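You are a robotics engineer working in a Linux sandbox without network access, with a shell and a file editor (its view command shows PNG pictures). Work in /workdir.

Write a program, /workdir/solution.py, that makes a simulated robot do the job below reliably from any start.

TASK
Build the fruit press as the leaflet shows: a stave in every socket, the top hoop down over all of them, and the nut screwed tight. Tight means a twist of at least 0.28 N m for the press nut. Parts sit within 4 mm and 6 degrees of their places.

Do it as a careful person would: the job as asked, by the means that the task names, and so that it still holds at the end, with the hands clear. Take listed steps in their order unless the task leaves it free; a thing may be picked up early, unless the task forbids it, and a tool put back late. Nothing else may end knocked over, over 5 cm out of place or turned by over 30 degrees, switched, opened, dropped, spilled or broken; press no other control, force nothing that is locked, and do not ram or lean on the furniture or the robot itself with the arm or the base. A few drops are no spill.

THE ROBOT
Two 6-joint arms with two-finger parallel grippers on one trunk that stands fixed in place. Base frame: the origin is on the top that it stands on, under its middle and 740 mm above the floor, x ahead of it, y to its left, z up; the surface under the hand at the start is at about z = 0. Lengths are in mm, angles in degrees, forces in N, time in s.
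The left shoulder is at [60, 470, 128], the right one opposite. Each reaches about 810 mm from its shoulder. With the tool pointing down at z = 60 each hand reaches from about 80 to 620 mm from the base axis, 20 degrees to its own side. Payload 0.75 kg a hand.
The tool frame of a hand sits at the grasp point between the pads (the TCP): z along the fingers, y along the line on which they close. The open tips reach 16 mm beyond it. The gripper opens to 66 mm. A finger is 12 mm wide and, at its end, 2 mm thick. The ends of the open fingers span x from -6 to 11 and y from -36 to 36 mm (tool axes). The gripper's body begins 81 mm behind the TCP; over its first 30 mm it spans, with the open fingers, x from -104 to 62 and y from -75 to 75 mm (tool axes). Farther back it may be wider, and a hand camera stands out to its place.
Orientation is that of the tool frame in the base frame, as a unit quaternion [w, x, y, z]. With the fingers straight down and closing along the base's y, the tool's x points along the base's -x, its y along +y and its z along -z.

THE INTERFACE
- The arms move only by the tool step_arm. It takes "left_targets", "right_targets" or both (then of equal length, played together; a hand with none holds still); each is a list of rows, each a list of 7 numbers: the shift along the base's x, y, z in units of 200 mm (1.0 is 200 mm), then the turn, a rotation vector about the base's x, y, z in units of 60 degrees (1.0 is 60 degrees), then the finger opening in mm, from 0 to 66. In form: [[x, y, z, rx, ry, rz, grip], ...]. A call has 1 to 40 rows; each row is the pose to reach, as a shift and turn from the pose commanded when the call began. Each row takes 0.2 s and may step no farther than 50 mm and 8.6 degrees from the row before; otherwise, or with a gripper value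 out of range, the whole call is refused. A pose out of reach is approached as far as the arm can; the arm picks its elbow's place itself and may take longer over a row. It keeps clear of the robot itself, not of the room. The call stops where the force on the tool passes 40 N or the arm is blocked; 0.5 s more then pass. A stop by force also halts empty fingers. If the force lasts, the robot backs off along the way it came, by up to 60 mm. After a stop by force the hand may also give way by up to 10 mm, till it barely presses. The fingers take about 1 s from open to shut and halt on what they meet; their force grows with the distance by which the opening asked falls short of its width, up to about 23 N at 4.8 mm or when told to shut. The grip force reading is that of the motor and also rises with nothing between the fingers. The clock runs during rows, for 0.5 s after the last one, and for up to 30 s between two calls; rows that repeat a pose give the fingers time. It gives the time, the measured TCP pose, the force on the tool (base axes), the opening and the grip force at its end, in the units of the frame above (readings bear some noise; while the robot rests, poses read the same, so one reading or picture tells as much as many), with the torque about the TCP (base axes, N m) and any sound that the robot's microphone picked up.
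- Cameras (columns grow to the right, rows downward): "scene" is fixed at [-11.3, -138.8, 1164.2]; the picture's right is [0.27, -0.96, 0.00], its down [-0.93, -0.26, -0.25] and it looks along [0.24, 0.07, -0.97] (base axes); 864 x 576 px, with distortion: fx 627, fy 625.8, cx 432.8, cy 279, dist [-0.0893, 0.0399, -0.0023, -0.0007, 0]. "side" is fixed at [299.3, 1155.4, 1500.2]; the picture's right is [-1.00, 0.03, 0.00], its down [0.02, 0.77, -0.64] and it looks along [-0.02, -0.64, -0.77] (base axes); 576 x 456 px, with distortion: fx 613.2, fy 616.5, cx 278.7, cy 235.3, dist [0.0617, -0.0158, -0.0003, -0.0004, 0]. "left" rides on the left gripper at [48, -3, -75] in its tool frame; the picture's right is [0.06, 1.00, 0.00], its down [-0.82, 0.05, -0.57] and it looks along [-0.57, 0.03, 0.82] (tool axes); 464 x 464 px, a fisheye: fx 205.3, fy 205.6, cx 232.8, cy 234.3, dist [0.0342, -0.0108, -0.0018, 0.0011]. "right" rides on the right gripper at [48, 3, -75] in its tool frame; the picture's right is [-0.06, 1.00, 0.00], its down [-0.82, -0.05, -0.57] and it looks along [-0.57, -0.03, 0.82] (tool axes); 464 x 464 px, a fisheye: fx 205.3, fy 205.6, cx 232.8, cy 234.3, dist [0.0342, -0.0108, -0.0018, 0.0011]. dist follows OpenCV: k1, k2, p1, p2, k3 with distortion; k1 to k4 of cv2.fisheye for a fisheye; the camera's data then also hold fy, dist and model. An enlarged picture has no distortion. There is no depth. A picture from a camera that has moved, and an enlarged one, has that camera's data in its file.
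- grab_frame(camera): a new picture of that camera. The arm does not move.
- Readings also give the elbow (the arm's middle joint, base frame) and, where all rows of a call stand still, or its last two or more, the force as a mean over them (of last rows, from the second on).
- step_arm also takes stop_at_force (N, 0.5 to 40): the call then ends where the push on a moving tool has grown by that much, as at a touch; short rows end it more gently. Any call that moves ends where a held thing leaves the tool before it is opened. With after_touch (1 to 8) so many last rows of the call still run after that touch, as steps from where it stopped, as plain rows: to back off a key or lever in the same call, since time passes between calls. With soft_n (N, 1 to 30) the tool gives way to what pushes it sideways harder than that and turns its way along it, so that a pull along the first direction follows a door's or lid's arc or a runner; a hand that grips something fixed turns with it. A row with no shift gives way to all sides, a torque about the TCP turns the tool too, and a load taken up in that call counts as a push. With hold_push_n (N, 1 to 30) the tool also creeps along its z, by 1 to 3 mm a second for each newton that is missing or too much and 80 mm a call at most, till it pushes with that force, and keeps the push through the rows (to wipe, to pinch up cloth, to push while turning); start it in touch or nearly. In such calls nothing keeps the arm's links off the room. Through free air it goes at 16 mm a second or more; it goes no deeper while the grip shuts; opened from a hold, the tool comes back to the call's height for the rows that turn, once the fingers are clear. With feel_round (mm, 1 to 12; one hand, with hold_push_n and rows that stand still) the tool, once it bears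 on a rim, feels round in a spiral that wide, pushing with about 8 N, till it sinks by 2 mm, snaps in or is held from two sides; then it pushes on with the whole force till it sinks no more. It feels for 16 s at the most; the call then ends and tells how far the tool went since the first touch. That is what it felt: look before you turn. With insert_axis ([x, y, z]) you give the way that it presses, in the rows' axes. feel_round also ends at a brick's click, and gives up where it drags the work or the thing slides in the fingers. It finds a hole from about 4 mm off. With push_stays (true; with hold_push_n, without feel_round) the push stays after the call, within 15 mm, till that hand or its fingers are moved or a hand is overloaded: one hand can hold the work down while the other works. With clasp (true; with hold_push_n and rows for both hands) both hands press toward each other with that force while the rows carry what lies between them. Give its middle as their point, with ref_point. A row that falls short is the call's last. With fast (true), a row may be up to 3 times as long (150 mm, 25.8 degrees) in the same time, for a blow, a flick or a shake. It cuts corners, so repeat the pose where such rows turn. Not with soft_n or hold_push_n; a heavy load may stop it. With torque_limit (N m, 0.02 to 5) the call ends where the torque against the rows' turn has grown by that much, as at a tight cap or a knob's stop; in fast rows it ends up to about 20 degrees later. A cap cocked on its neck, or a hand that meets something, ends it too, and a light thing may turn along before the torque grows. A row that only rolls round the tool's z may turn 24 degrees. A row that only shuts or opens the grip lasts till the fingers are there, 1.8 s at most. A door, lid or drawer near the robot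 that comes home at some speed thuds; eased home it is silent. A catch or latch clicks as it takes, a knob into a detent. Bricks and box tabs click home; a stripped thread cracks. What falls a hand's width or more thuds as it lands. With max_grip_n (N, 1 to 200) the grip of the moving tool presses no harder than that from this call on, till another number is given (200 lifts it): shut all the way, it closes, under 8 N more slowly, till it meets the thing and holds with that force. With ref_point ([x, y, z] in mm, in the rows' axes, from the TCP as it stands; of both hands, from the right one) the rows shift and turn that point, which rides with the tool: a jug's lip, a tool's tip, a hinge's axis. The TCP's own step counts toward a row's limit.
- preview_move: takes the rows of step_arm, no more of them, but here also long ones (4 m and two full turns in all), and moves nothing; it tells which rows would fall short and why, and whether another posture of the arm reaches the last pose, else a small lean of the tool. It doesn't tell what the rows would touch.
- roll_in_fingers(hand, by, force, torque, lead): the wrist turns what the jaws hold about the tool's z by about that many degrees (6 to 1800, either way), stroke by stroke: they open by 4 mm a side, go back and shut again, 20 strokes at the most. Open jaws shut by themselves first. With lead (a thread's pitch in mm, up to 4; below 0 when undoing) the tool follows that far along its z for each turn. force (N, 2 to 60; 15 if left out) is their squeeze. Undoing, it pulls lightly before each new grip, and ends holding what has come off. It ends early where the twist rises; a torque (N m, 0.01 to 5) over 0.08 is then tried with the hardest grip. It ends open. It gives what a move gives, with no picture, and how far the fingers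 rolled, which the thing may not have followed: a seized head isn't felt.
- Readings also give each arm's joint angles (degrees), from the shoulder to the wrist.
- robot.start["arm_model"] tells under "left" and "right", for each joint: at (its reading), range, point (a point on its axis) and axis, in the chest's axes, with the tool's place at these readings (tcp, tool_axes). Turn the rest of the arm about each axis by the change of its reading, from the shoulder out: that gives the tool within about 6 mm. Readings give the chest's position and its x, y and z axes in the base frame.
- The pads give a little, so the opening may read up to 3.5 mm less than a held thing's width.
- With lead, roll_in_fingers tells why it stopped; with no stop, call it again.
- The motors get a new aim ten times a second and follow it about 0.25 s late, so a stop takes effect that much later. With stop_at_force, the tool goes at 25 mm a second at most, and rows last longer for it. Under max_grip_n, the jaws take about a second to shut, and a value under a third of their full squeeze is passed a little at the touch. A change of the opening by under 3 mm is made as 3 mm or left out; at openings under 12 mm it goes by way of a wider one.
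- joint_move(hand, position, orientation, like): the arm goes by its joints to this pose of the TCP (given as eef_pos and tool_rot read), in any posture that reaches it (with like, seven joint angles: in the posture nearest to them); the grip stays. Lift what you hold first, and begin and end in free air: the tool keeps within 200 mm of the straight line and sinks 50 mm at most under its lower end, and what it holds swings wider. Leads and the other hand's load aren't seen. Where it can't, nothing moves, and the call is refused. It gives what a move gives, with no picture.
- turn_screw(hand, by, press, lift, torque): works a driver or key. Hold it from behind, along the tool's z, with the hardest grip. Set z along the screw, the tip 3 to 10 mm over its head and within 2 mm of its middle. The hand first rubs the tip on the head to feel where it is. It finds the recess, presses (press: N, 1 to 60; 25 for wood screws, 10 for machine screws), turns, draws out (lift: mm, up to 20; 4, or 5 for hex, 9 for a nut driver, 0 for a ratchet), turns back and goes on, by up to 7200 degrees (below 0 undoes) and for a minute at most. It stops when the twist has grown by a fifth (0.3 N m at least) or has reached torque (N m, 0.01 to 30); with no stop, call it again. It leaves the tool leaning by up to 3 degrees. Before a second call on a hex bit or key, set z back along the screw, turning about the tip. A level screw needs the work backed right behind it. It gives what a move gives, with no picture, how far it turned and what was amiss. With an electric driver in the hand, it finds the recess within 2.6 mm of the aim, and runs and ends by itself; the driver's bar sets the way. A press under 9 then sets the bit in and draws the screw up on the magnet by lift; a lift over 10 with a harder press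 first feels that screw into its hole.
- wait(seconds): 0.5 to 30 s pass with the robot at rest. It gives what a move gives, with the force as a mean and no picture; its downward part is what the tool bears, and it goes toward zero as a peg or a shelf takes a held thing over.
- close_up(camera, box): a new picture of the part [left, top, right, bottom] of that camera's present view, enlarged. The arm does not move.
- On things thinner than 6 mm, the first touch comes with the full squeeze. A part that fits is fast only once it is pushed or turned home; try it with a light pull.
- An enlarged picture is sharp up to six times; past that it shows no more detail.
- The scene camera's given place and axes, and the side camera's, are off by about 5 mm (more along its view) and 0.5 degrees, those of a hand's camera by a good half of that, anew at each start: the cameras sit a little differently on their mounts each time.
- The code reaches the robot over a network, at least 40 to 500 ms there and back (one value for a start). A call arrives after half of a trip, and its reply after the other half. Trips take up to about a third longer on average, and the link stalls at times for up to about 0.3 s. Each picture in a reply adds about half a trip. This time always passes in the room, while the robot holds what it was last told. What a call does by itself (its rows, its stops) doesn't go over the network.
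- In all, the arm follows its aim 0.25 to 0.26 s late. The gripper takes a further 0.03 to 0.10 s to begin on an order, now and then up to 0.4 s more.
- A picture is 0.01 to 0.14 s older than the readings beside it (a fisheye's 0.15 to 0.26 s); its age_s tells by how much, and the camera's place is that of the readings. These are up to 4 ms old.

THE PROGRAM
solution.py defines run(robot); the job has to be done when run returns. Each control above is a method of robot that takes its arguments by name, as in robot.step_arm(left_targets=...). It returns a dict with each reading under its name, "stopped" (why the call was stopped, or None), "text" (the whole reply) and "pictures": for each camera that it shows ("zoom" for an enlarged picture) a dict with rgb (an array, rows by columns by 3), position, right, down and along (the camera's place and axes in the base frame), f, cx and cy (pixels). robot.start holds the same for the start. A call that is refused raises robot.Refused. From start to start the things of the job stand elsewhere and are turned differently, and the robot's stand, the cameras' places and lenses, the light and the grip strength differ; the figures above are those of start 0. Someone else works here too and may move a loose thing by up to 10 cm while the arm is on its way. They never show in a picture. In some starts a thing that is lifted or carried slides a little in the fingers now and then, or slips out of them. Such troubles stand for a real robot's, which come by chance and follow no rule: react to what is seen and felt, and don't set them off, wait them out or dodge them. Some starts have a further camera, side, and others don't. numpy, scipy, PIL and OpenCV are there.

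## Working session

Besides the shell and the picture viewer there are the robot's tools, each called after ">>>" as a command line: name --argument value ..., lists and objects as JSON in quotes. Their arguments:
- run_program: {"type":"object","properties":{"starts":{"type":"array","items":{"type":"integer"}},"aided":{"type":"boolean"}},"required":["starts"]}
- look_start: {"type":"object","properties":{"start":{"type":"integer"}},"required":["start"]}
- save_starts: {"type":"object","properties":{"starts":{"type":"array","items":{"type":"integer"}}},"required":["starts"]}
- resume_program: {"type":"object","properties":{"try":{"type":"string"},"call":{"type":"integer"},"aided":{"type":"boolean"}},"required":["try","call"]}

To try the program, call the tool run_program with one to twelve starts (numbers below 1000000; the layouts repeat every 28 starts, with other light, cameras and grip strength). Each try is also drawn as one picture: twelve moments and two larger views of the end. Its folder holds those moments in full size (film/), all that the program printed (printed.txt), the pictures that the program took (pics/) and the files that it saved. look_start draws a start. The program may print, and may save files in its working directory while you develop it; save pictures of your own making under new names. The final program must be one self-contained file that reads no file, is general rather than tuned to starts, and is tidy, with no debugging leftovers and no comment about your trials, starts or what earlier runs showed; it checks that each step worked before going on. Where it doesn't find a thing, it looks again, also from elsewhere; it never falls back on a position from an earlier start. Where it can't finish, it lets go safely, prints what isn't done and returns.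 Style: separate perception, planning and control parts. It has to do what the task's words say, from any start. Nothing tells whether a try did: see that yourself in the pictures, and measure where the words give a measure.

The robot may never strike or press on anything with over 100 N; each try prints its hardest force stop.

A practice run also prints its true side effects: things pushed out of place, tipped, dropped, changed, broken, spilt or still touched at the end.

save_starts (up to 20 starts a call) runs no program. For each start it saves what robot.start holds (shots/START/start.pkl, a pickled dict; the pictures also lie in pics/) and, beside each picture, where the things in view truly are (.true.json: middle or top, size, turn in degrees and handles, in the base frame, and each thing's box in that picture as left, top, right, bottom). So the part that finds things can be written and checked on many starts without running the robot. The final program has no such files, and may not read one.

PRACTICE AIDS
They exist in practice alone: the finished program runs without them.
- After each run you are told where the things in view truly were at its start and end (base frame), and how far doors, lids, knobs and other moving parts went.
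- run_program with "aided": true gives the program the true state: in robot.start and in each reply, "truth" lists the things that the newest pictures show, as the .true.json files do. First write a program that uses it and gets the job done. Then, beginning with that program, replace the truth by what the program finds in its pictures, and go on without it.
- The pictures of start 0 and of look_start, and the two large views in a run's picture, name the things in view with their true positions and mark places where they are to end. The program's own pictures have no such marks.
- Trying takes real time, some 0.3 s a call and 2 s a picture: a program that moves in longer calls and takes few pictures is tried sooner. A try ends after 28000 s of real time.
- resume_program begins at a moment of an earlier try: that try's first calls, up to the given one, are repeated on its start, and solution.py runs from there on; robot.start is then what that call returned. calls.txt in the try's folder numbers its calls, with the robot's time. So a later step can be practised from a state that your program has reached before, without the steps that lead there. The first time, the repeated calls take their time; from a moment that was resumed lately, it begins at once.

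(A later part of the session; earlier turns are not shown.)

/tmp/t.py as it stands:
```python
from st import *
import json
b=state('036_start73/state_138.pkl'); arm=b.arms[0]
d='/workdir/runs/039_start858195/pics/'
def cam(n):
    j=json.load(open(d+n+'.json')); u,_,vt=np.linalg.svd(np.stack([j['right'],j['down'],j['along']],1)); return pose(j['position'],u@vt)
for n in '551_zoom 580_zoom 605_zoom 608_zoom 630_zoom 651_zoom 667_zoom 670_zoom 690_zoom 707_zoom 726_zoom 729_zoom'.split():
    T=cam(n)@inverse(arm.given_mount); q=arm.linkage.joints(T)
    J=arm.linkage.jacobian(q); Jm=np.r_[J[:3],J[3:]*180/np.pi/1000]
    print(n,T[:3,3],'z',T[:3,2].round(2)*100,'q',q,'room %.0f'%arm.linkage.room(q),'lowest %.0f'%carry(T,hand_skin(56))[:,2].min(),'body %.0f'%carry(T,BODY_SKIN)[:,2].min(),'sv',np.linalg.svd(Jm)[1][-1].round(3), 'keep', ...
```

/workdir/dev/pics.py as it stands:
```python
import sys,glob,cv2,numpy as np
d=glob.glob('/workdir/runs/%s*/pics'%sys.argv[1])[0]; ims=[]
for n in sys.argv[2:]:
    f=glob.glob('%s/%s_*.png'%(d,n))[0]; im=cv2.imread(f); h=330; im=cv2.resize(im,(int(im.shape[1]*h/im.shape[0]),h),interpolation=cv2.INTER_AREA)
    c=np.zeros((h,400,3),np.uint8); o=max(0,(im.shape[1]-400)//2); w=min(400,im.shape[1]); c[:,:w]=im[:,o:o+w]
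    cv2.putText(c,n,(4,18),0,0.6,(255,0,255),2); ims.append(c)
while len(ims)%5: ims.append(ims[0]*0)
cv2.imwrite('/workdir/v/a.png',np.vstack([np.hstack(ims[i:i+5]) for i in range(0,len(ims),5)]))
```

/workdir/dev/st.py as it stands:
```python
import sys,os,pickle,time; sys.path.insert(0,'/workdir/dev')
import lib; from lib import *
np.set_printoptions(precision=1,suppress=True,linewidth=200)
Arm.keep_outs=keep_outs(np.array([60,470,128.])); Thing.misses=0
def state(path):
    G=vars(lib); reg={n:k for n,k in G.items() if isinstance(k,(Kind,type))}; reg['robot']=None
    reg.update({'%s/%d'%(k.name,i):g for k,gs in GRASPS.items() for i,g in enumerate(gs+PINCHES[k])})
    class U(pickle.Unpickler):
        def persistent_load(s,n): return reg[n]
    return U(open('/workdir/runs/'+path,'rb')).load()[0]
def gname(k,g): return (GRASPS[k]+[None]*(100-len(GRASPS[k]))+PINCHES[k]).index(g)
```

```bash
cd /workdir/dev; export OMP_NUM_THREADS=1 PYTHONPATH=/workdir/dev:$PYTHONPATH; sed -i "s/least_gap(carry(T,hand_skin(56)),arm.keep_outs,99).round()/round(float(least_gap(carry(T,hand_skin(56)),arm.keep_outs,99)))/" /tmp/t.py; python3 /tmp/t.py; cd ..; sed -n 2595,2637p solution.py
```

```text
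551_zoom [271.4 295.9  25.7] z [-42.  33. -85.] q [-39.2  19.  112.1  -0.5  81.1   0.4] room 45 lowest 11 body 51 sv 0.186 keep 99
580_zoom [282.  306.3  37.8] z [-34.  19. -92.] q [-34.9  11.5 117.3  -2.3  73.8   1.3] room 52 lowest 21 body 84 sv 0.192 keep 99
605_zoom [277.  254.3  65.1] z [ 71.   8. -70.] q [-72.   -2.8 141.6  63.3  51.4 148.6] room 26 lowest 32 body 61 sv 0.136 keep 43
608_zoom [309.9 252.8  36.4] z [ 73.   5. -69.] q [-65.3   4.5 141.6  76.   44.6 138.7] room 33 lowest 4 body 31 sv 0.115 keep 66
630_zoom [311.  253.8  36.3] z [ 72.   5. -69.] q [-64.8   4.3 141.7  76.   44.2 139.1] room 32 lowest 4 body 31 sv 0.114 keep 67
651_zoom [309.4 252.6  36.3] z [ 72.   4. -69.] q [-65.1   4.1 141.8  76.   43.9 138.7] room 32 lowest 4 body 32 sv 0.113 keep 66
667_zoom [362.7 253.8  77.9] z [-50.   2. -86.] q [-28.6  25.8  88.1 -13.   93.4   6.3] room 33 lowest 56 body 109 sv 0.15 keep 99
670_zoom [357.  241.4  30.6] z [-50.   2. -87.] q [-30.4  30.   90.9 -13.6  86.1   8.3] room 40 lowest 8 body 63 sv 0.154 keep 99
690_zoom [212.2 249.7  63.5] z [ 77.  12. -63.] q [-90.2   0.3 142.2  57.9  64.7 -48.6] room 36 lowest 30 body 50 sv 0.158 keep 70
707_zoom [210.7 252.4  63.3] z [ 77.  11. -63.] q [-90.9  -0.3 143.3  58.7  64.5 129.8] room 35 lowest 30 body 49 sv 0.154 keep 26
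726_zoom [228.5 244.4  73.6] z [ 66. -12. -74.] q [-79.6 -12.8 147.7  60.5  46.1 114.3] room 30 lowest 46 body 82 sv 0.114 keep 24
729_zoom [255.9 259.4  31.3] z [ 68. -13. -72.] q [-71.8  -4.4 152.9  81.5  37.4  95.6] room 25 lowest 4 body 37 sv 0.079 keep 14
            except TROUBLES as setback:
                print(f"Setback: {setback}")
                tries -= 4 * isinstance(setback, Impasse)
                self.free_hands()
                with contextlib.suppress(*TROUBLES):
                    self.review()
            if is_done():
                return True
        return False

    def fill(self, seat):
        """Fills a seat.  A part that is in but won't sit quite properly is left so, and noted."""
        if not self.persist(lambda: self.advance(seat), lambda: self.world.filled(seat), 14):
            thing = self.world.occupant(seat)
            if not thing or not seat.holds(thing.pose):
                raise Setback(f"the {seat.kind.name} could not be fitted")
            thing.fitted = True
            self.doubts.append(f"a {seat.kind.name} does not seem to sit properly")

    def see_nut(self, arm, nut):
        starts = [nut.pose @ upright(0, 0, 0, yaw) for yaw in (0, 25, -25, 50, -50, 75, -75)]
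        T = self.see(arm, NUT.shape, starts, (2, 2, 6, 2, 2, 2), [(PRESS.shape, self.world.press.pose)])
        if T is None:
            raise Setback("the press nut is not seen on the spindle")
        nut.pose = flat(T, T[2, 3])

    def stroke(self, arm, nut):
        """Turns the nut by half a turn, with the open fingers against its wings.  True if it resists."""
        across = heading(arm.calibration.tool(spanner(arm, nut.pose, 42))[:3, 1])
        roll = wrap(across - yaw_of(nut.pose) - 35, 180) - 35
        arm.follow([spanner(arm, nut.pose, 42, roll)])
        arm.follow([spanner(arm, nut.pose, height, roll) for height in (34, 26, 19, 13)])
        resists = False
        if not arm.roll(110 - arm.q[5], torque_limit=0.15):
            for _ in range(16):
                resists = arm.twist > TIGHT
                if resists or not arm.roll(2.0):
                    break
        nut.pose = upright(*nut.pose[:3, 3], heading(arm.tool[:3, 1]) - 32)
        arm.roll(arm.q[5] - arm.command[5] - 12)
        arm.follow([spanner(arm, nut.pose, height, arm.q[5]) for height in (19, 26, 34, 42)])
        return resists
```

```bash
cd /workdir; python3 dev/pics.py 039_start858195 601 605 608 622 627 630 643 647 651 664 667 670 687 690 703 707 722 726 729 734; wc -l dev/src/*.py; grep -n "^class \|^def \|^    def " solution.py | wc -l
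```

```text
307wc: 'dev/src/*.py': No such file or directory
```

View /workdir/v/a.png

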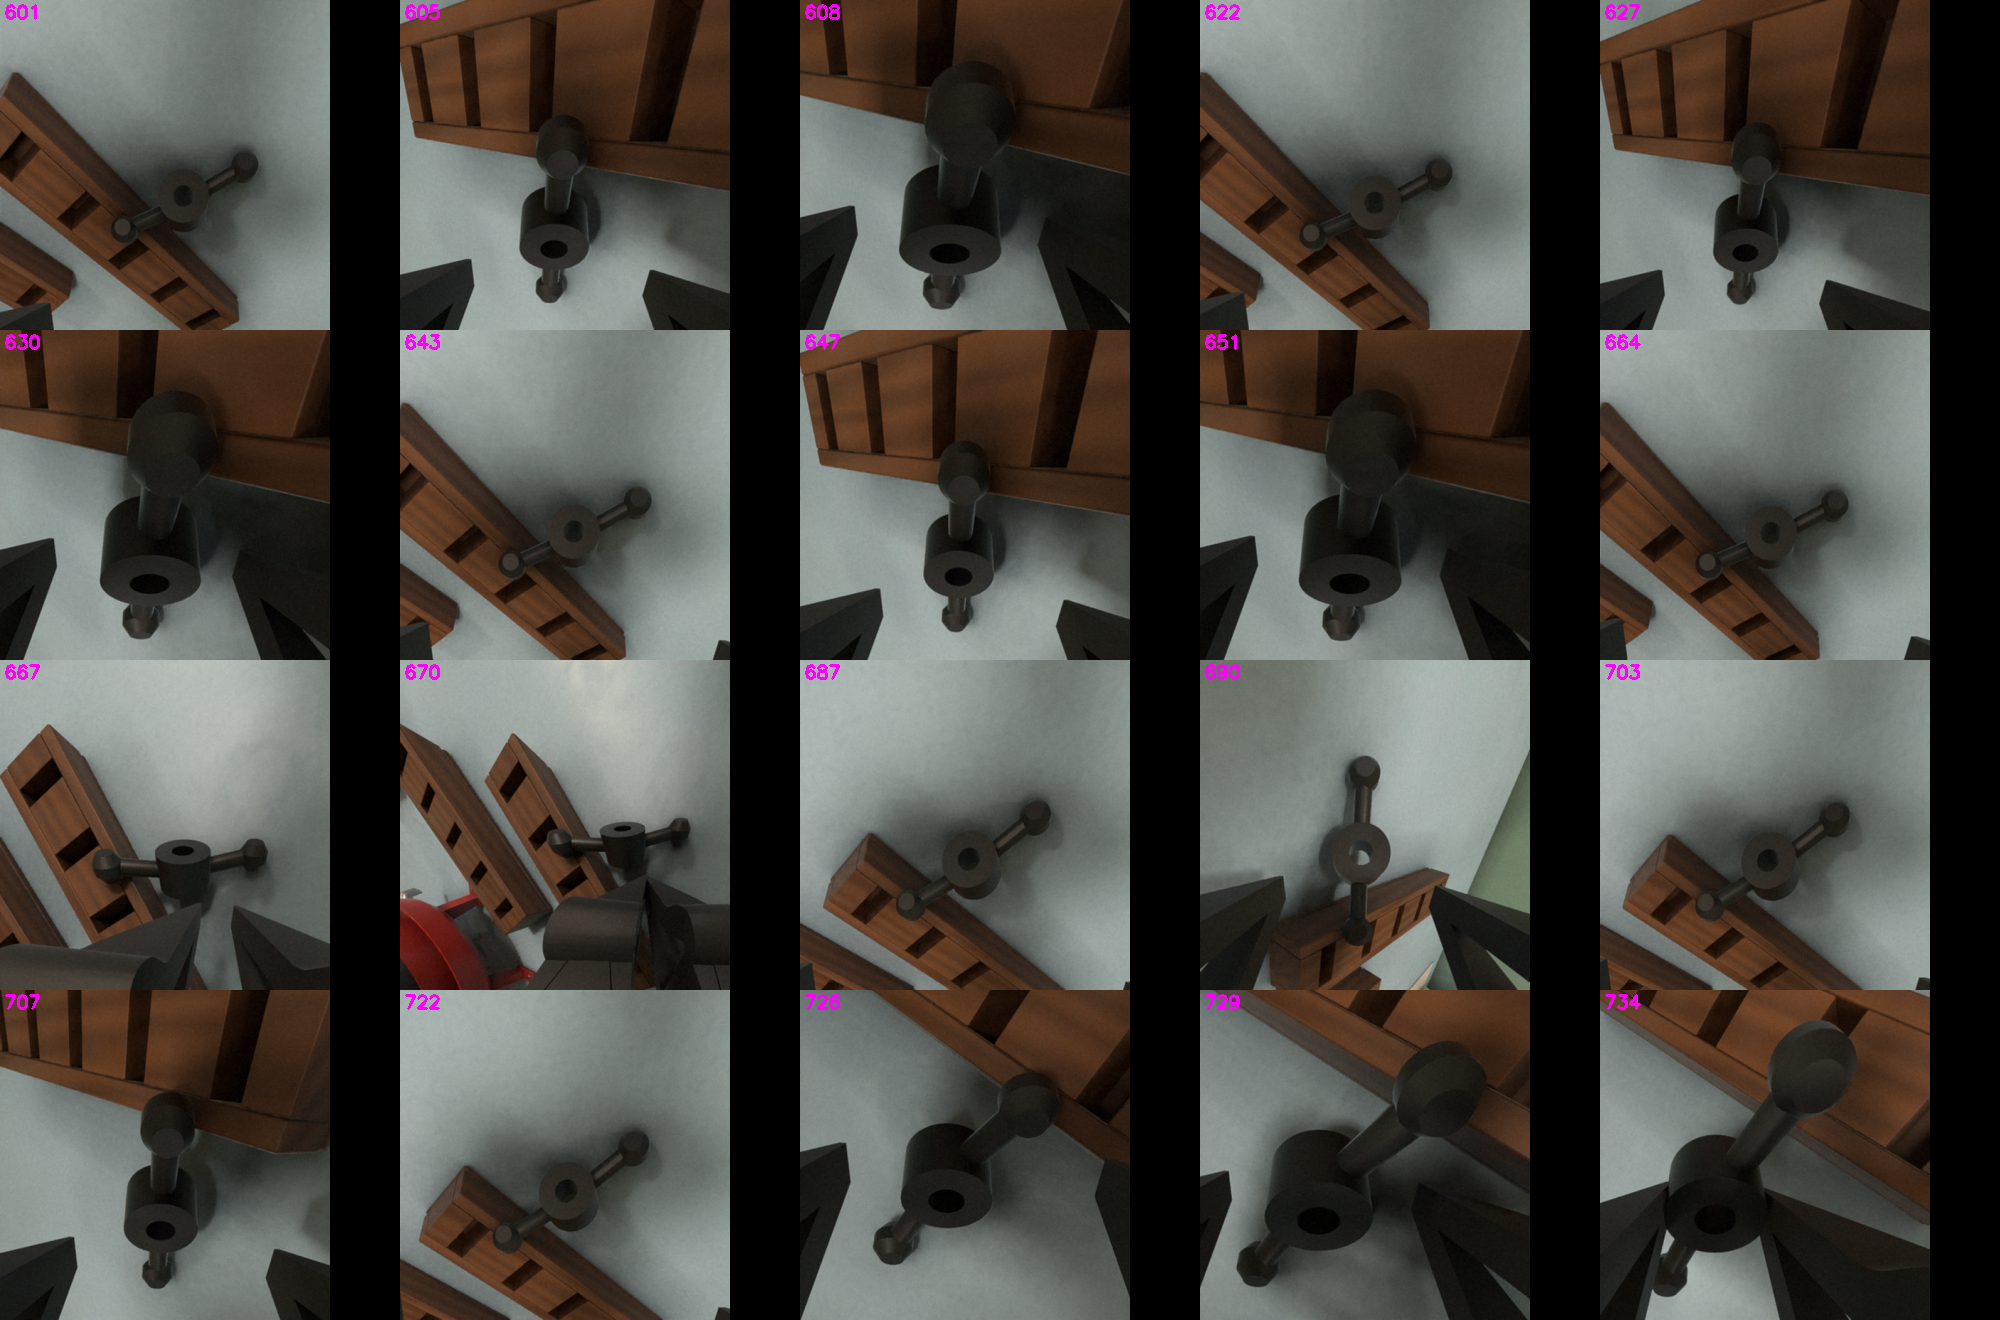

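```bash
cd /workdir; wc -l src/*.py; grep -n "^class \|^def \|^    def " solution.py | sed 's/(.*//' | awk '{printf "%s %s; ", $1, $NF}'
```

```text
    30 src/00_head.py
   265 src/10_geometry.py
   173 src/20_parts.py
   136 src/30_kinematics.py
   180 src/40_camera.py
   212 src/42_search.py
   152 src/44_rummage.py
   201 src/50_planning.py
   527 src/52_moves.py
   191 src/60_control.py
   258 src/65_rig.py
   341 src/70_job.py
  2666 total
21:class Setback; 25:class Impasse; 40:def turn; 45:def turn_of; 50:def about_y; 55:def about_z; 60:def pose; 68:def upright; 72:def turned; 77:def flat; 82:def inverse; 86:def carry; 91:def shifted; 95:def nudged; 101:def step_between; 107:def differs; 112:def blend; 116:def heading; 120:def yaw_of; 124:def lean_of; 128:def is_upright; 132:def wrap; 136:def norm; 140:def unit; 145:def circle; 150:def thinned; 154:class Tube:; 157: __init__; 161: gap; 167: hides; 183:class Hull:; 186: __init__; 190: gap; 193: hides; 200: ridges; 207:def box; 212:class Shape:; 219: __init__; 224: ring; 231: line; 238: barrel; 243: tube; 251: hull; 257: edges_from; 269: hides; 275: gap; 279: corners; 283: core; 290: bounds; 295: frame; 310:def press_rims; 320:def press_shape; 339:def stave_solid; 344:def stave_shape; 352:def rack_shape; 364:def nut_shape; 375:def leaflet_shape; 383:def foot_plates; 392:def finger_shape; 406:class Kind:; 414: __init__; 420: alike; 424: middle; 427: righted; 431: spread; 446:def rack_with; 487:def loads; 494:class Linkage:; 497: __init__; 500: frames; 509: tool; 512: joints; 527: room; 535: jacobian; 541: rows_between; 552:class Calibration:; 565: __init__; 572: is_made; 575: mount; 579: stand; 583: bend; 586: modelled; 589: tool; 592: joints; 597: add_sighting; 617:def camera_view; 623:class View:; 629: __init__; 640: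 eye; 644: table; 647: pixels; 665: rays; 670: shows; 676: sample; 683: hidden; 691: box_round; 699: closer; 705: scale_at; 711:def facing_edges; 718:def visible_edges; 731:def contrast; 737:def edge_peaks; 752:class Fit:; 755: __init__; 759:def fit_shape; 803:def edge_fields; 821:def direction_bins; 825:def agreement; 836:def home_in; 865:def measure; 871:def table_grid; 876:def table_colour; 885:def likeness; 894:def colour_match; 901:def conviction; 906:def sweep; 924: laid; 929: fields; 933: colour; 936: gathered; 956:def candidates; 965:def misplacement; 971:def fit_press; 973: worth; 983:def seek_press; 991:def confirm; 996: proof; 1016:def laid_flat; 1031:def strange_edges; 1042:def rests; 1046:def settled; 1055:def attitudes; 1065:def rummage; 1076: gathered; 1098:def distinct; 1100: is_like; 1111:def credibility; 1122:def lookalikes; 1130:def scored; 1132: pair; 1136: ranked; 1145:def suspects; 1170:def skin; 1193:def hand_skin; 1198:def part_skin; 1203:def footprint; 1210:def limb; 1217:def arm_solids; 1223:def way_off; 1228:def fixtures; 1235:def keep_outs; 1242:def least_gap; 1252:def clearance; 1257:def arm_clearance; 1268:def leaning; 1278:def column; 1298:def unveiling; 1310:def swing; 1317:def route; 1322: room; 1342:def way_clear; 1344: room; 1352:def overlook; 1359:def spanner; 1377:class Grasp:; 1383: __init__; 1388:def grasps; 1394:def pinches; 1431:class Thing:; 1434: __init__; 1441: is_astray; 1445: guises; 1454:class Seat:; 1457: __init__; 1464: pose; 1468: poses; 1475: misfit; 1482: holds; 1488:def leaflet_steps; 1490: seat; 1499:class World:; 1502: __init__; 1511: other; 1514: place; 1525: place_fallen; 1533: lose; 1539: riders; 1542: missing; 1545: appearance; 1551: outline; 1558: known; 1561: standing; 1564: obstacles; 1567: has_room; 1572: could_lie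; 1579: is_blocked; 1585: occupant; 1588: filled; 1591: vacant; 1595:class Stance:; 1598: __init__; 1602:def strain; 1612:def best_stance; 1633:def takings; 1641:def ease; 1646:def leaving; 1652:def leavings; 1660:def way_out; 1662: room; 1672:def best_overlook; 1686:def vantage; 1688: worth; 1698:class Move:; 1701: __init__; 1710:def table_seats; 1723:def relay; 1736:def rescue; 1750:class Swap:; 1753: __init__; 1758:def meeting; 1778:def swaps; 1786:class Shove:; 1789: __init__; 1794:def slanted; 1798:def pushes; 1806:def tows; 1812:def outlets; 1826:def best_shove; 1847:def loose; 1855:def direct_move; 1859:def hardest; 1865:def moves_toward; 1880:def next_move; 1882: shoves; 1899:class Arm:; 1910: __init__; 1925: read; 1939: tool; 1943: load_pose; 1947: burden; 1952: is_holding; 1955: could_hold; 1961: tool_for; 1965: outlook; 1971: look; 1983: band; 1990: send; 2009: follow; 2026: learn; 2035: fall_in_step; 2045: slide; 2055: trim; 2076: grip; 2082: roll; 2098:class Rig:; 2101: __init__; 2107: nearest; 2110: go; 2124: park; 2128: travel; 2132: hover; 2136: see_fingers; 2146: see_press; 2162: calibrate; 2173: see; 2187: see_load; 2202: locate; 2220: scene; 2230: view_from; 2243: glance; 2251:class Finder; 2254: spot; 2268: search; 2282: screened; 2289: haunts; 2304: second_look; 2316: trace; 2327: find; 2338: review; 2352:class Handler; 2355: close_in; 2368: approach; 2380: shove; 2396: grab; 2408: take; 2420: pass_on; 2445: stance_as_held; 2453: peck; 2468: insert; 2494: release; 2501: leave; 2517: put_down; 2537: free_hands; 2550:class Builder; 2553: __init__; 2557: inspect; 2566: advance; 2589: persist; 2605: fill; 2614: see_nut; 2621: stroke; 2638: tighten; 2653: survey; 2660: build; 2668: withdraw; 2675: undone; 2680:def run; 
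```

```bash
cd /workdir; sed -n 1164,1430p solution.py
```

```text
# Planning: free ways for an arm
# =============================================================================

DRAWN_IN = np.array([0.0, -35.0, 95.0, 0.0, 110.0, 0.0])


def skin(solid, spacing):
    """Points spread over a solid's surface."""
    if isinstance(solid, Tube):
        levels = np.linspace(solid.bottom, solid.top, int((solid.top - solid.bottom) / spacing) + 2)
        return np.concatenate([circle(radius, z, int(6.3 * radius / spacing) + 6)
                               for radius in (solid.inner, solid.outer) if radius for z in levels])
    points = []
    for triangle in solid.corners[ConvexHull(solid.corners).simplices]:
        n = int(norm(triangle - np.roll(triangle, 1, 0)).max() / spacing) + 1
        points.append(np.array([(i, j, n - i - j) for i in range(n + 1) for j in range(n + 1 - i)]) / n @ triangle)
    points = np.concatenate(points)
    return points[np.unique(np.round(points / (0.6 * spacing)), axis=0, return_index=True)[1]]


HAND_BODY = Shape(box((-21, 21), (-77, 77), (-99, -74)), box((-34, 36), (-26, 26), (-135, -85)),
                  box((-22, 22), (-26, 26), (-215, -135)), box((25, 67), (-11, 11), (-92, -69)),
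                  Hull([(x, y, z) for y in (-23, 23)
                        for x, z in ((-53, -114), (-98, -92), (-109, -115), (-65, -137), (-34, -125))]))
PAD = np.array([3.4, 0.0, 11.0])
BODY_SKIN = np.concatenate([skin(solid, 11) for solid in HAND_BODY.solids])
FINGER_SKIN = np.concatenate([skin(solid, 4.5) for solid in finger_shape(1).solids])


def hand_skin(opening):
    return np.r_[FINGER_SKIN + np.outer(np.sign(FINGER_SKIN[:, 1]), (0, (opening - 1) / 2, 0)), BODY_SKIN]


@functools.cache
def part_skin(kind):
    return np.concatenate([skin(solid, 8) for solid in kind.shape.solids])


@functools.cache
def footprint(kind):
    """The room on the table that a thing keeps from others."""
    points = (circle(101, 0, 24) if kind is PRESS else part_skin(kind))[:, :2]
    heights = -15, kind.shape.corners[:, 2].max() + 15
    return Shape(Hull([(*point, z) for point in points[ConvexHull(points).vertices] for z in heights]))


def limb(a, b, radius):
    """A rod from a to b, as a (shape, pose) pair."""
    z = unit(b - a)
    x = unit(np.cross(z, (0.31, 0.9, 0.3)))
    return Shape(Tube(0, radius, -0.6 * radius, norm(b - a) + 0.6 * radius)), pose(a, np.stack([x, np.cross(z, x), z], 1))


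def arm_solids(arm, q, opening):
    elbow, tool = arm.linkage.frames(q)[0], arm.calibration.tool(q)
    return [limb(arm.linkage.shoulder, elbow, 55), limb(elbow, carry(tool, UP * -WRIST_TO_TCP), 50),
            (HAND_BODY, tool), (finger_shape(opening), tool)]


def way_off(T):
    """The direction in which the fingers of a tool at T slide off what lies between them: up, unless they close aslant."""
    return unit(UP - T[:3, 1] * T[2, 1]) if T[2, 2] < -0.3 else -T[:3, 2]


def fixtures(shoulder):
    """The robot's body, given one of its shoulders: the camera mast and the feet of the arms."""
    mast = [(Shape(Tube(0, 49, 0, 58), Tube(0, 38, 58, 95)), np.eye(4)), limb(UP * 80, np.array([-180, 0, 680]), 25)]
    foot = Shape(Tube(0, 106, 0, 9), Tube(0, 66, 0, 80), Tube(0, 52, 80, 150), box((-190, 0), (-55, 55), (0, 60)))
    return mast + [(foot, upright(shoulder[0], side * shoulder[1])) for side in (1, -1)]


def keep_outs(shoulder):
    """Where the robot lets no hand be commanded: its body, and a wide block round each foot."""
    outline = (107, 52), (85, 84), (44, 99), (-190, 122)
    block = Shape(Hull([(x, side * y, z) for x, y in outline for side in (1, -1) for z in (0, 87)]))
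    return fixtures(shoulder) + [(block, upright(shoulder[0], side * shoulder[1])) for side in (1, -1)]


def least_gap(points, obstacles, least):
    """How far the points stay from the (shape, pose) pairs, if that is under least."""
    for shape, T in obstacles:
        middle, size = shape.bounds
        near = points[norm(points - carry(T, middle)) < size + max(least, 0)]
        if len(near):
            least = min(least, shape.gap(carry(inverse(T), near)).min())
    return least


def clearance(points, obstacles, radius=0.0):
    """How far balls round the points stay from the obstacles, up to 40 mm.  They may come right down to the table."""
    return least_gap(points, obstacles, min(40.0 + radius, points[:, 2].min() + 8)) - radius


def arm_clearance(arm, q, points, obstacles):
    """The clearance of the forearm and of points that ride with the tool.

    The robot shuns its own body by the commanded pose, so that has to be clear too.
    """
    T, commanded = arm.calibration.tool(q), arm.linkage.tool(q - arm.band(q)[0])
    forearm = np.linspace(arm.linkage.frames(q)[0], carry(T, UP * -WRIST_TO_TCP), 20)
    gap = min(clearance(carry(T, points), obstacles), clearance(forearm, obstacles, 35))
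    return least_gap(carry(commanded, points), arm.keep_outs, gap)


def leaning(arm, T, pivot, least=0, elbow=0):
    """The posture for a tool pose, leant back about the pivot as far as the reach and the elbow's least bend ask."""
    axis = unit(np.cross(T[:3, 3] - arm.linkage.shoulder, UP))
    for lean in range(least, 70, 2):
        q = arm.calibration.joints(nudged(T, np.r_[axis * lean, 0, 0, 0], pivot))
        if arm.linkage.room(q) > (4 if lean else 1) and q[2] > elbow:
            return q, lean
    raise Setback("a pose is out of reach")


def column(arm, q, height, point, slant):
    """Postures from q on that lift a point of the tool, slowly at first, as far as the arm can.

    With a slant the tool also comes in toward the shoulder, after the first 20 mm.
    The elbow stays bent, as with a straight one the joints' friction reads as a large force.
    """
    T = arm.calibration.tool(q)
    inward = (arm.linkage.shoulder - T[:3, 3]) * (1, 1, 0)
    postures, risen, lean = [q], 0.0, 0
    while risen < height:
        risen = min(height, risen + np.clip(0.5 * risen, 5, 25))
        shift = UP * risen + inward * np.clip(slant * (risen - 20) / norm(inward), 0, 0.4)
        try:
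            q, lean = leaning(arm, shifted(T, shift), carry(T, point) + shift, lean, min(46, postures[0][2] - 5))
        except Setback:
            break
        postures.append(q)
    return postures


def unveiling(arm, others):
    """Postures that lift the load till other things no longer hide its end from the hand's camera."""
    postures = column(arm, arm.q, 100, arm.in_hand[:3, 3], 0)
    for count, q in enumerate(postures):
        T = arm.calibration.tool(q)
        view = arm.outlook(T)
        view.screens = []
        if view.hidden(carry(T @ arm.in_hand, arm.load.kind.shape.corners), others).mean() < 0.2:
            return postures[1:count + 1]
    return postures[1:]


def swing(arm, start, goal):
    """Postures between two others, with all joints speeding up and slowing down together."""
    count = int(1.3 * len(arm.linkage.rows_between(start, goal))) + 2
    speeds = np.minimum(np.minimum(np.arange(count), np.arange(count)[::-1]) + 0.7, 2.5)
    return list(start + np.outer(np.cumsum(speeds) / speeds.sum(), goal - start))


def route(arm, goal, points, point, obstacles):
    """The lowest free way to a posture: up, across and down.  To get round the mast the arm draws in on its way.

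    The points, in the tool's frame, cover the hand and what it holds.
    """
    def room(postures):
        return min(arm_clearance(arm, q, points, obstacles) for q in postures)

    ends = arm.q, goal
    lowest = [carry(arm.calibration.tool(q), points)[:, 2].min() for q in ends]
    snug = min(3.0, room(ends) - 1.5)
    ways = []
    for (draws_in, slant), level in itertools.product(((False, 0), (True, 0), (True, 1.2)), (65, 105, 140, 175, 215, 250, 290)):
        up, down = [column(arm, q, level - low, point, slant) for q, low in zip(ends, lowest)]
        via = [DRAWN_IN + (up[-1] + down[-1]) * (0.5, 0, 0, 0, 0, 0.5)] if draws_in else []
        across = [q for a, b in itertools.pairwise([up[-1], *via, down[-1]]) for q in swing(arm, a, b)]
        ways.append((min(room(across) - 20, room(up + down) - snug), room(across), up[1:] + across + down[-2::-1]))
        if ways[-1][0] > 0:
            return ways[-1][2]
    _, gap, way = max(ways, key=lambda way: min(way[1], 25) + way[0])
    if gap < 3:
        raise Setback("there is no free way")
    return way


def way_clear(arm, points, obstacles):
    """The short shift of the tool that gains most room, for an arm that is hemmed in."""
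    def room(shift):
        q = arm.calibration.joints(shifted(arm.tool, shift))
        return arm_clearance(arm, q, points, obstacles) if arm.linkage.room(q) > 0 else -np.inf

    shifts, snug = np.r_[[UP * 30], circle(22, 22), circle(30, 3)], min(room(0 * UP), 5) - 1
    return max((shift for shift in shifts if min(room(shift / 3), room(shift / 1.5)) > snug), key=room, default=0 * UP)


def overlook(arm, point, tilt=0, roll=0, side=0):
    """The posture in which the fingers point at a place from 200 mm higher up."""
    R = (about_z(heading(point - arm.linkage.shoulder)) @ turn((side, 0, 0)) @ about_y(-tilt) @ about_z(roll)
         @ FINGERS_DOWN)
    return leaning(arm, pose(point + R[:, 2] * 200 / R[2, 2], R), point)[0]


def spanner(arm, nut, height, roll=0.0):
    """The posture with the fingers' ends astride the nut's axis, at a height over its underside."""
    point = nut[:3, 3] + UP * height
    R = about_z(heading(point - arm.linkage.shoulder)) @ FINGERS_DOWN
    return np.r_[leaning(arm, pose(point - R @ (0, 0, 6), R), point)[0][:5], roll]


# =============================================================================
# Planning: what stands where, and which arm takes it how
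# =============================================================================

RELAY_COST = 10.0
WORK_AREA = (110, 600), (-480, 481)
SAFE_AREA = (20, 590), (-520, 520)
MEETING_POINTS = (260, 0, 400), (360, 0, 400)
BROAD_END = (-98, 23, -92), (-98, -23, -92), (0, 77, -87), (0, -77, -87)


class Grasp:
    """A way to hold a part, width thick there, with the opening to come with.

    The pads meet at the point, with the tool turned by R in the part's frame.
    """

    def __init__(self, point, R, width, gape, cost):
        self.tool = pose(np.asarray(point, float) - R @ PAD, R)
        self.width, self.gape, self.release, self.cost = width, gape, min(width + 8, gape), cost


def grasps(point, width, gape, sides, tilts):
    """Grasps from above that close along the given headings.  With a positive tilt the hand leans back to its camera's side."""
    return [Grasp(point, about_z(side - 90) @ about_y(-tilt) @ FINGERS_DOWN, width, gape, abs(tilt - 5) / (12 if tilt >= 0 else 8))
            for side in sides for tilt in tilts]


def pinches(point, axis, width, angles, short=0.0, cost=3.0, slack=16.0):
    """Grasps that close along an axis, coming from these angles round it and stopping a little short of the point."""
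    frame = {"x": about_z(-90), "y": np.eye(3), "z": turn((90, 0, 0)) @ about_y(90)}[axis]
    tools = [frame @ about_y(angle) @ about_z(roll) @ FINGERS_DOWN for angle in angles for roll in (0, 180)]
    return [Grasp(point - R[:, 2] * short, R, width, min(width + slack, 66), cost) for R in tools]


GRASPS = {
    STRAINER: grasps((0, 0, 10.5), 28, 56, [90], (-20, 0, 10, 20, 30)),
    LOWER_HOOP: grasps((67, 0, 12), 3.2, 28, [0, 180], (0, 10, 20, 30, 40)),
    STAVE: grasps((0, 0, STAVE_LENGTH - 11), 10, 26, [0], (-50, -20, -10, 0, 10, 20, 30, 40, 50))
    + grasps((0, 0, STAVE_LENGTH - 7), 28, 44, [90], (20, 35))
    + grasps((2, 0, STAVE_LENGTH - 11), 28, 46, [90], (-60, -50))
    + grasps((-2, 0, STAVE_LENGTH - 11), 28, 46, [90], (50, 60)),
    TOP_HOOP: grasps((58.4, 0, 10), 20, 46, [0, 180], (0, 10, 20, 30, 40)),
    PLATE: grasps((0, 0, 20), 42, 66, [90], (-20, 0, 10, 20, 30)),
    BLOCK: grasps((0, 0, 31), 40, 66, [90], range(-40, 41, 10)) + grasps((0, 0, 31), 40, 52, [90], (-50, -40, -20, 0, 20, 40, 50)),
    WASHER: grasps((0, 0, 6.5), 38, 62, [90], (-30, -15, 0, 10, 20, 30)) + grasps((0, 0, 6.5), 38, 50, [90], (-30, -15, 30)),
    NUT: grasps((0, 0, 13), 32, 60, [90], range(-30, 31, 10)) + grasps((0, 0, 13), 32, 60, [60, 120], (-20, 0, 20)),
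}
QUARTER_ROUND, HALF_ROUND, ASLANT = range(0, 91, 15), range(0, 181, 15), range(-60, 61, 20)
PINCHES = {
    STRAINER: pinches((0, 0, 10), "y", 28, (0, 15, 30, 45), 1) + pinches((38, 0, 1.5), "z", 3, ASLANT)
    + pinches((25, 0, 0), "x", 42, (170, 180, 190), 1, cost=5, slack=9),
    LOWER_HOOP: pinches((67, 0, 12), "x", 3.2, range(-45, 46, 15), slack=22) + pinches((67, 0, 10), "z", 20, ASLANT, -2),
    STAVE: [grasp for z, cost in ((55, 3), (78, 3.5), (101, 4)) for axis, width in (("x", 10), ("y", 28))
            for grasp in pinches((0, 0, z), axis, width, QUARTER_ROUND, 1.5, cost)],
    TOP_HOOP: pinches((58.4, 0, 9.5), "x", 20, (-35, -18, 0, 18, 35, 145, 162, 180, 198, 215), slack=24)
    + pinches((60, 0, 9.5), "z", 19, ASLANT),
    PLATE: pinches((0, 0, 19), "y", 42, (0, 15, 30, 45), 1, slack=24) + pinches((36, 0, 6), "z", 12, ASLANT)
    + pinches((24.5, 0, 0), "x", 40, (170, 180, 190), 0.5, cost=5, slack=9),
    BLOCK: pinches((0, 0, 19.5), "y", 40, QUARTER_ROUND, 8, slack=22) + pinches((0, 0, 19.5), "z", 39, QUARTER_ROUND, 10, slack=22),
    WASHER: pinches((0, 0, 4.5), "y", 38, QUARTER_ROUND, 1.5) + pinches((12, 0, 4.5), "z", 9, [0]),
    NUT: pinches((0, 0, 11), "y", 32, HALF_ROUND, 5, slack=24) + pinches((0, 0, 11), "z", 22, (60, 90, 120), 8),
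}
```

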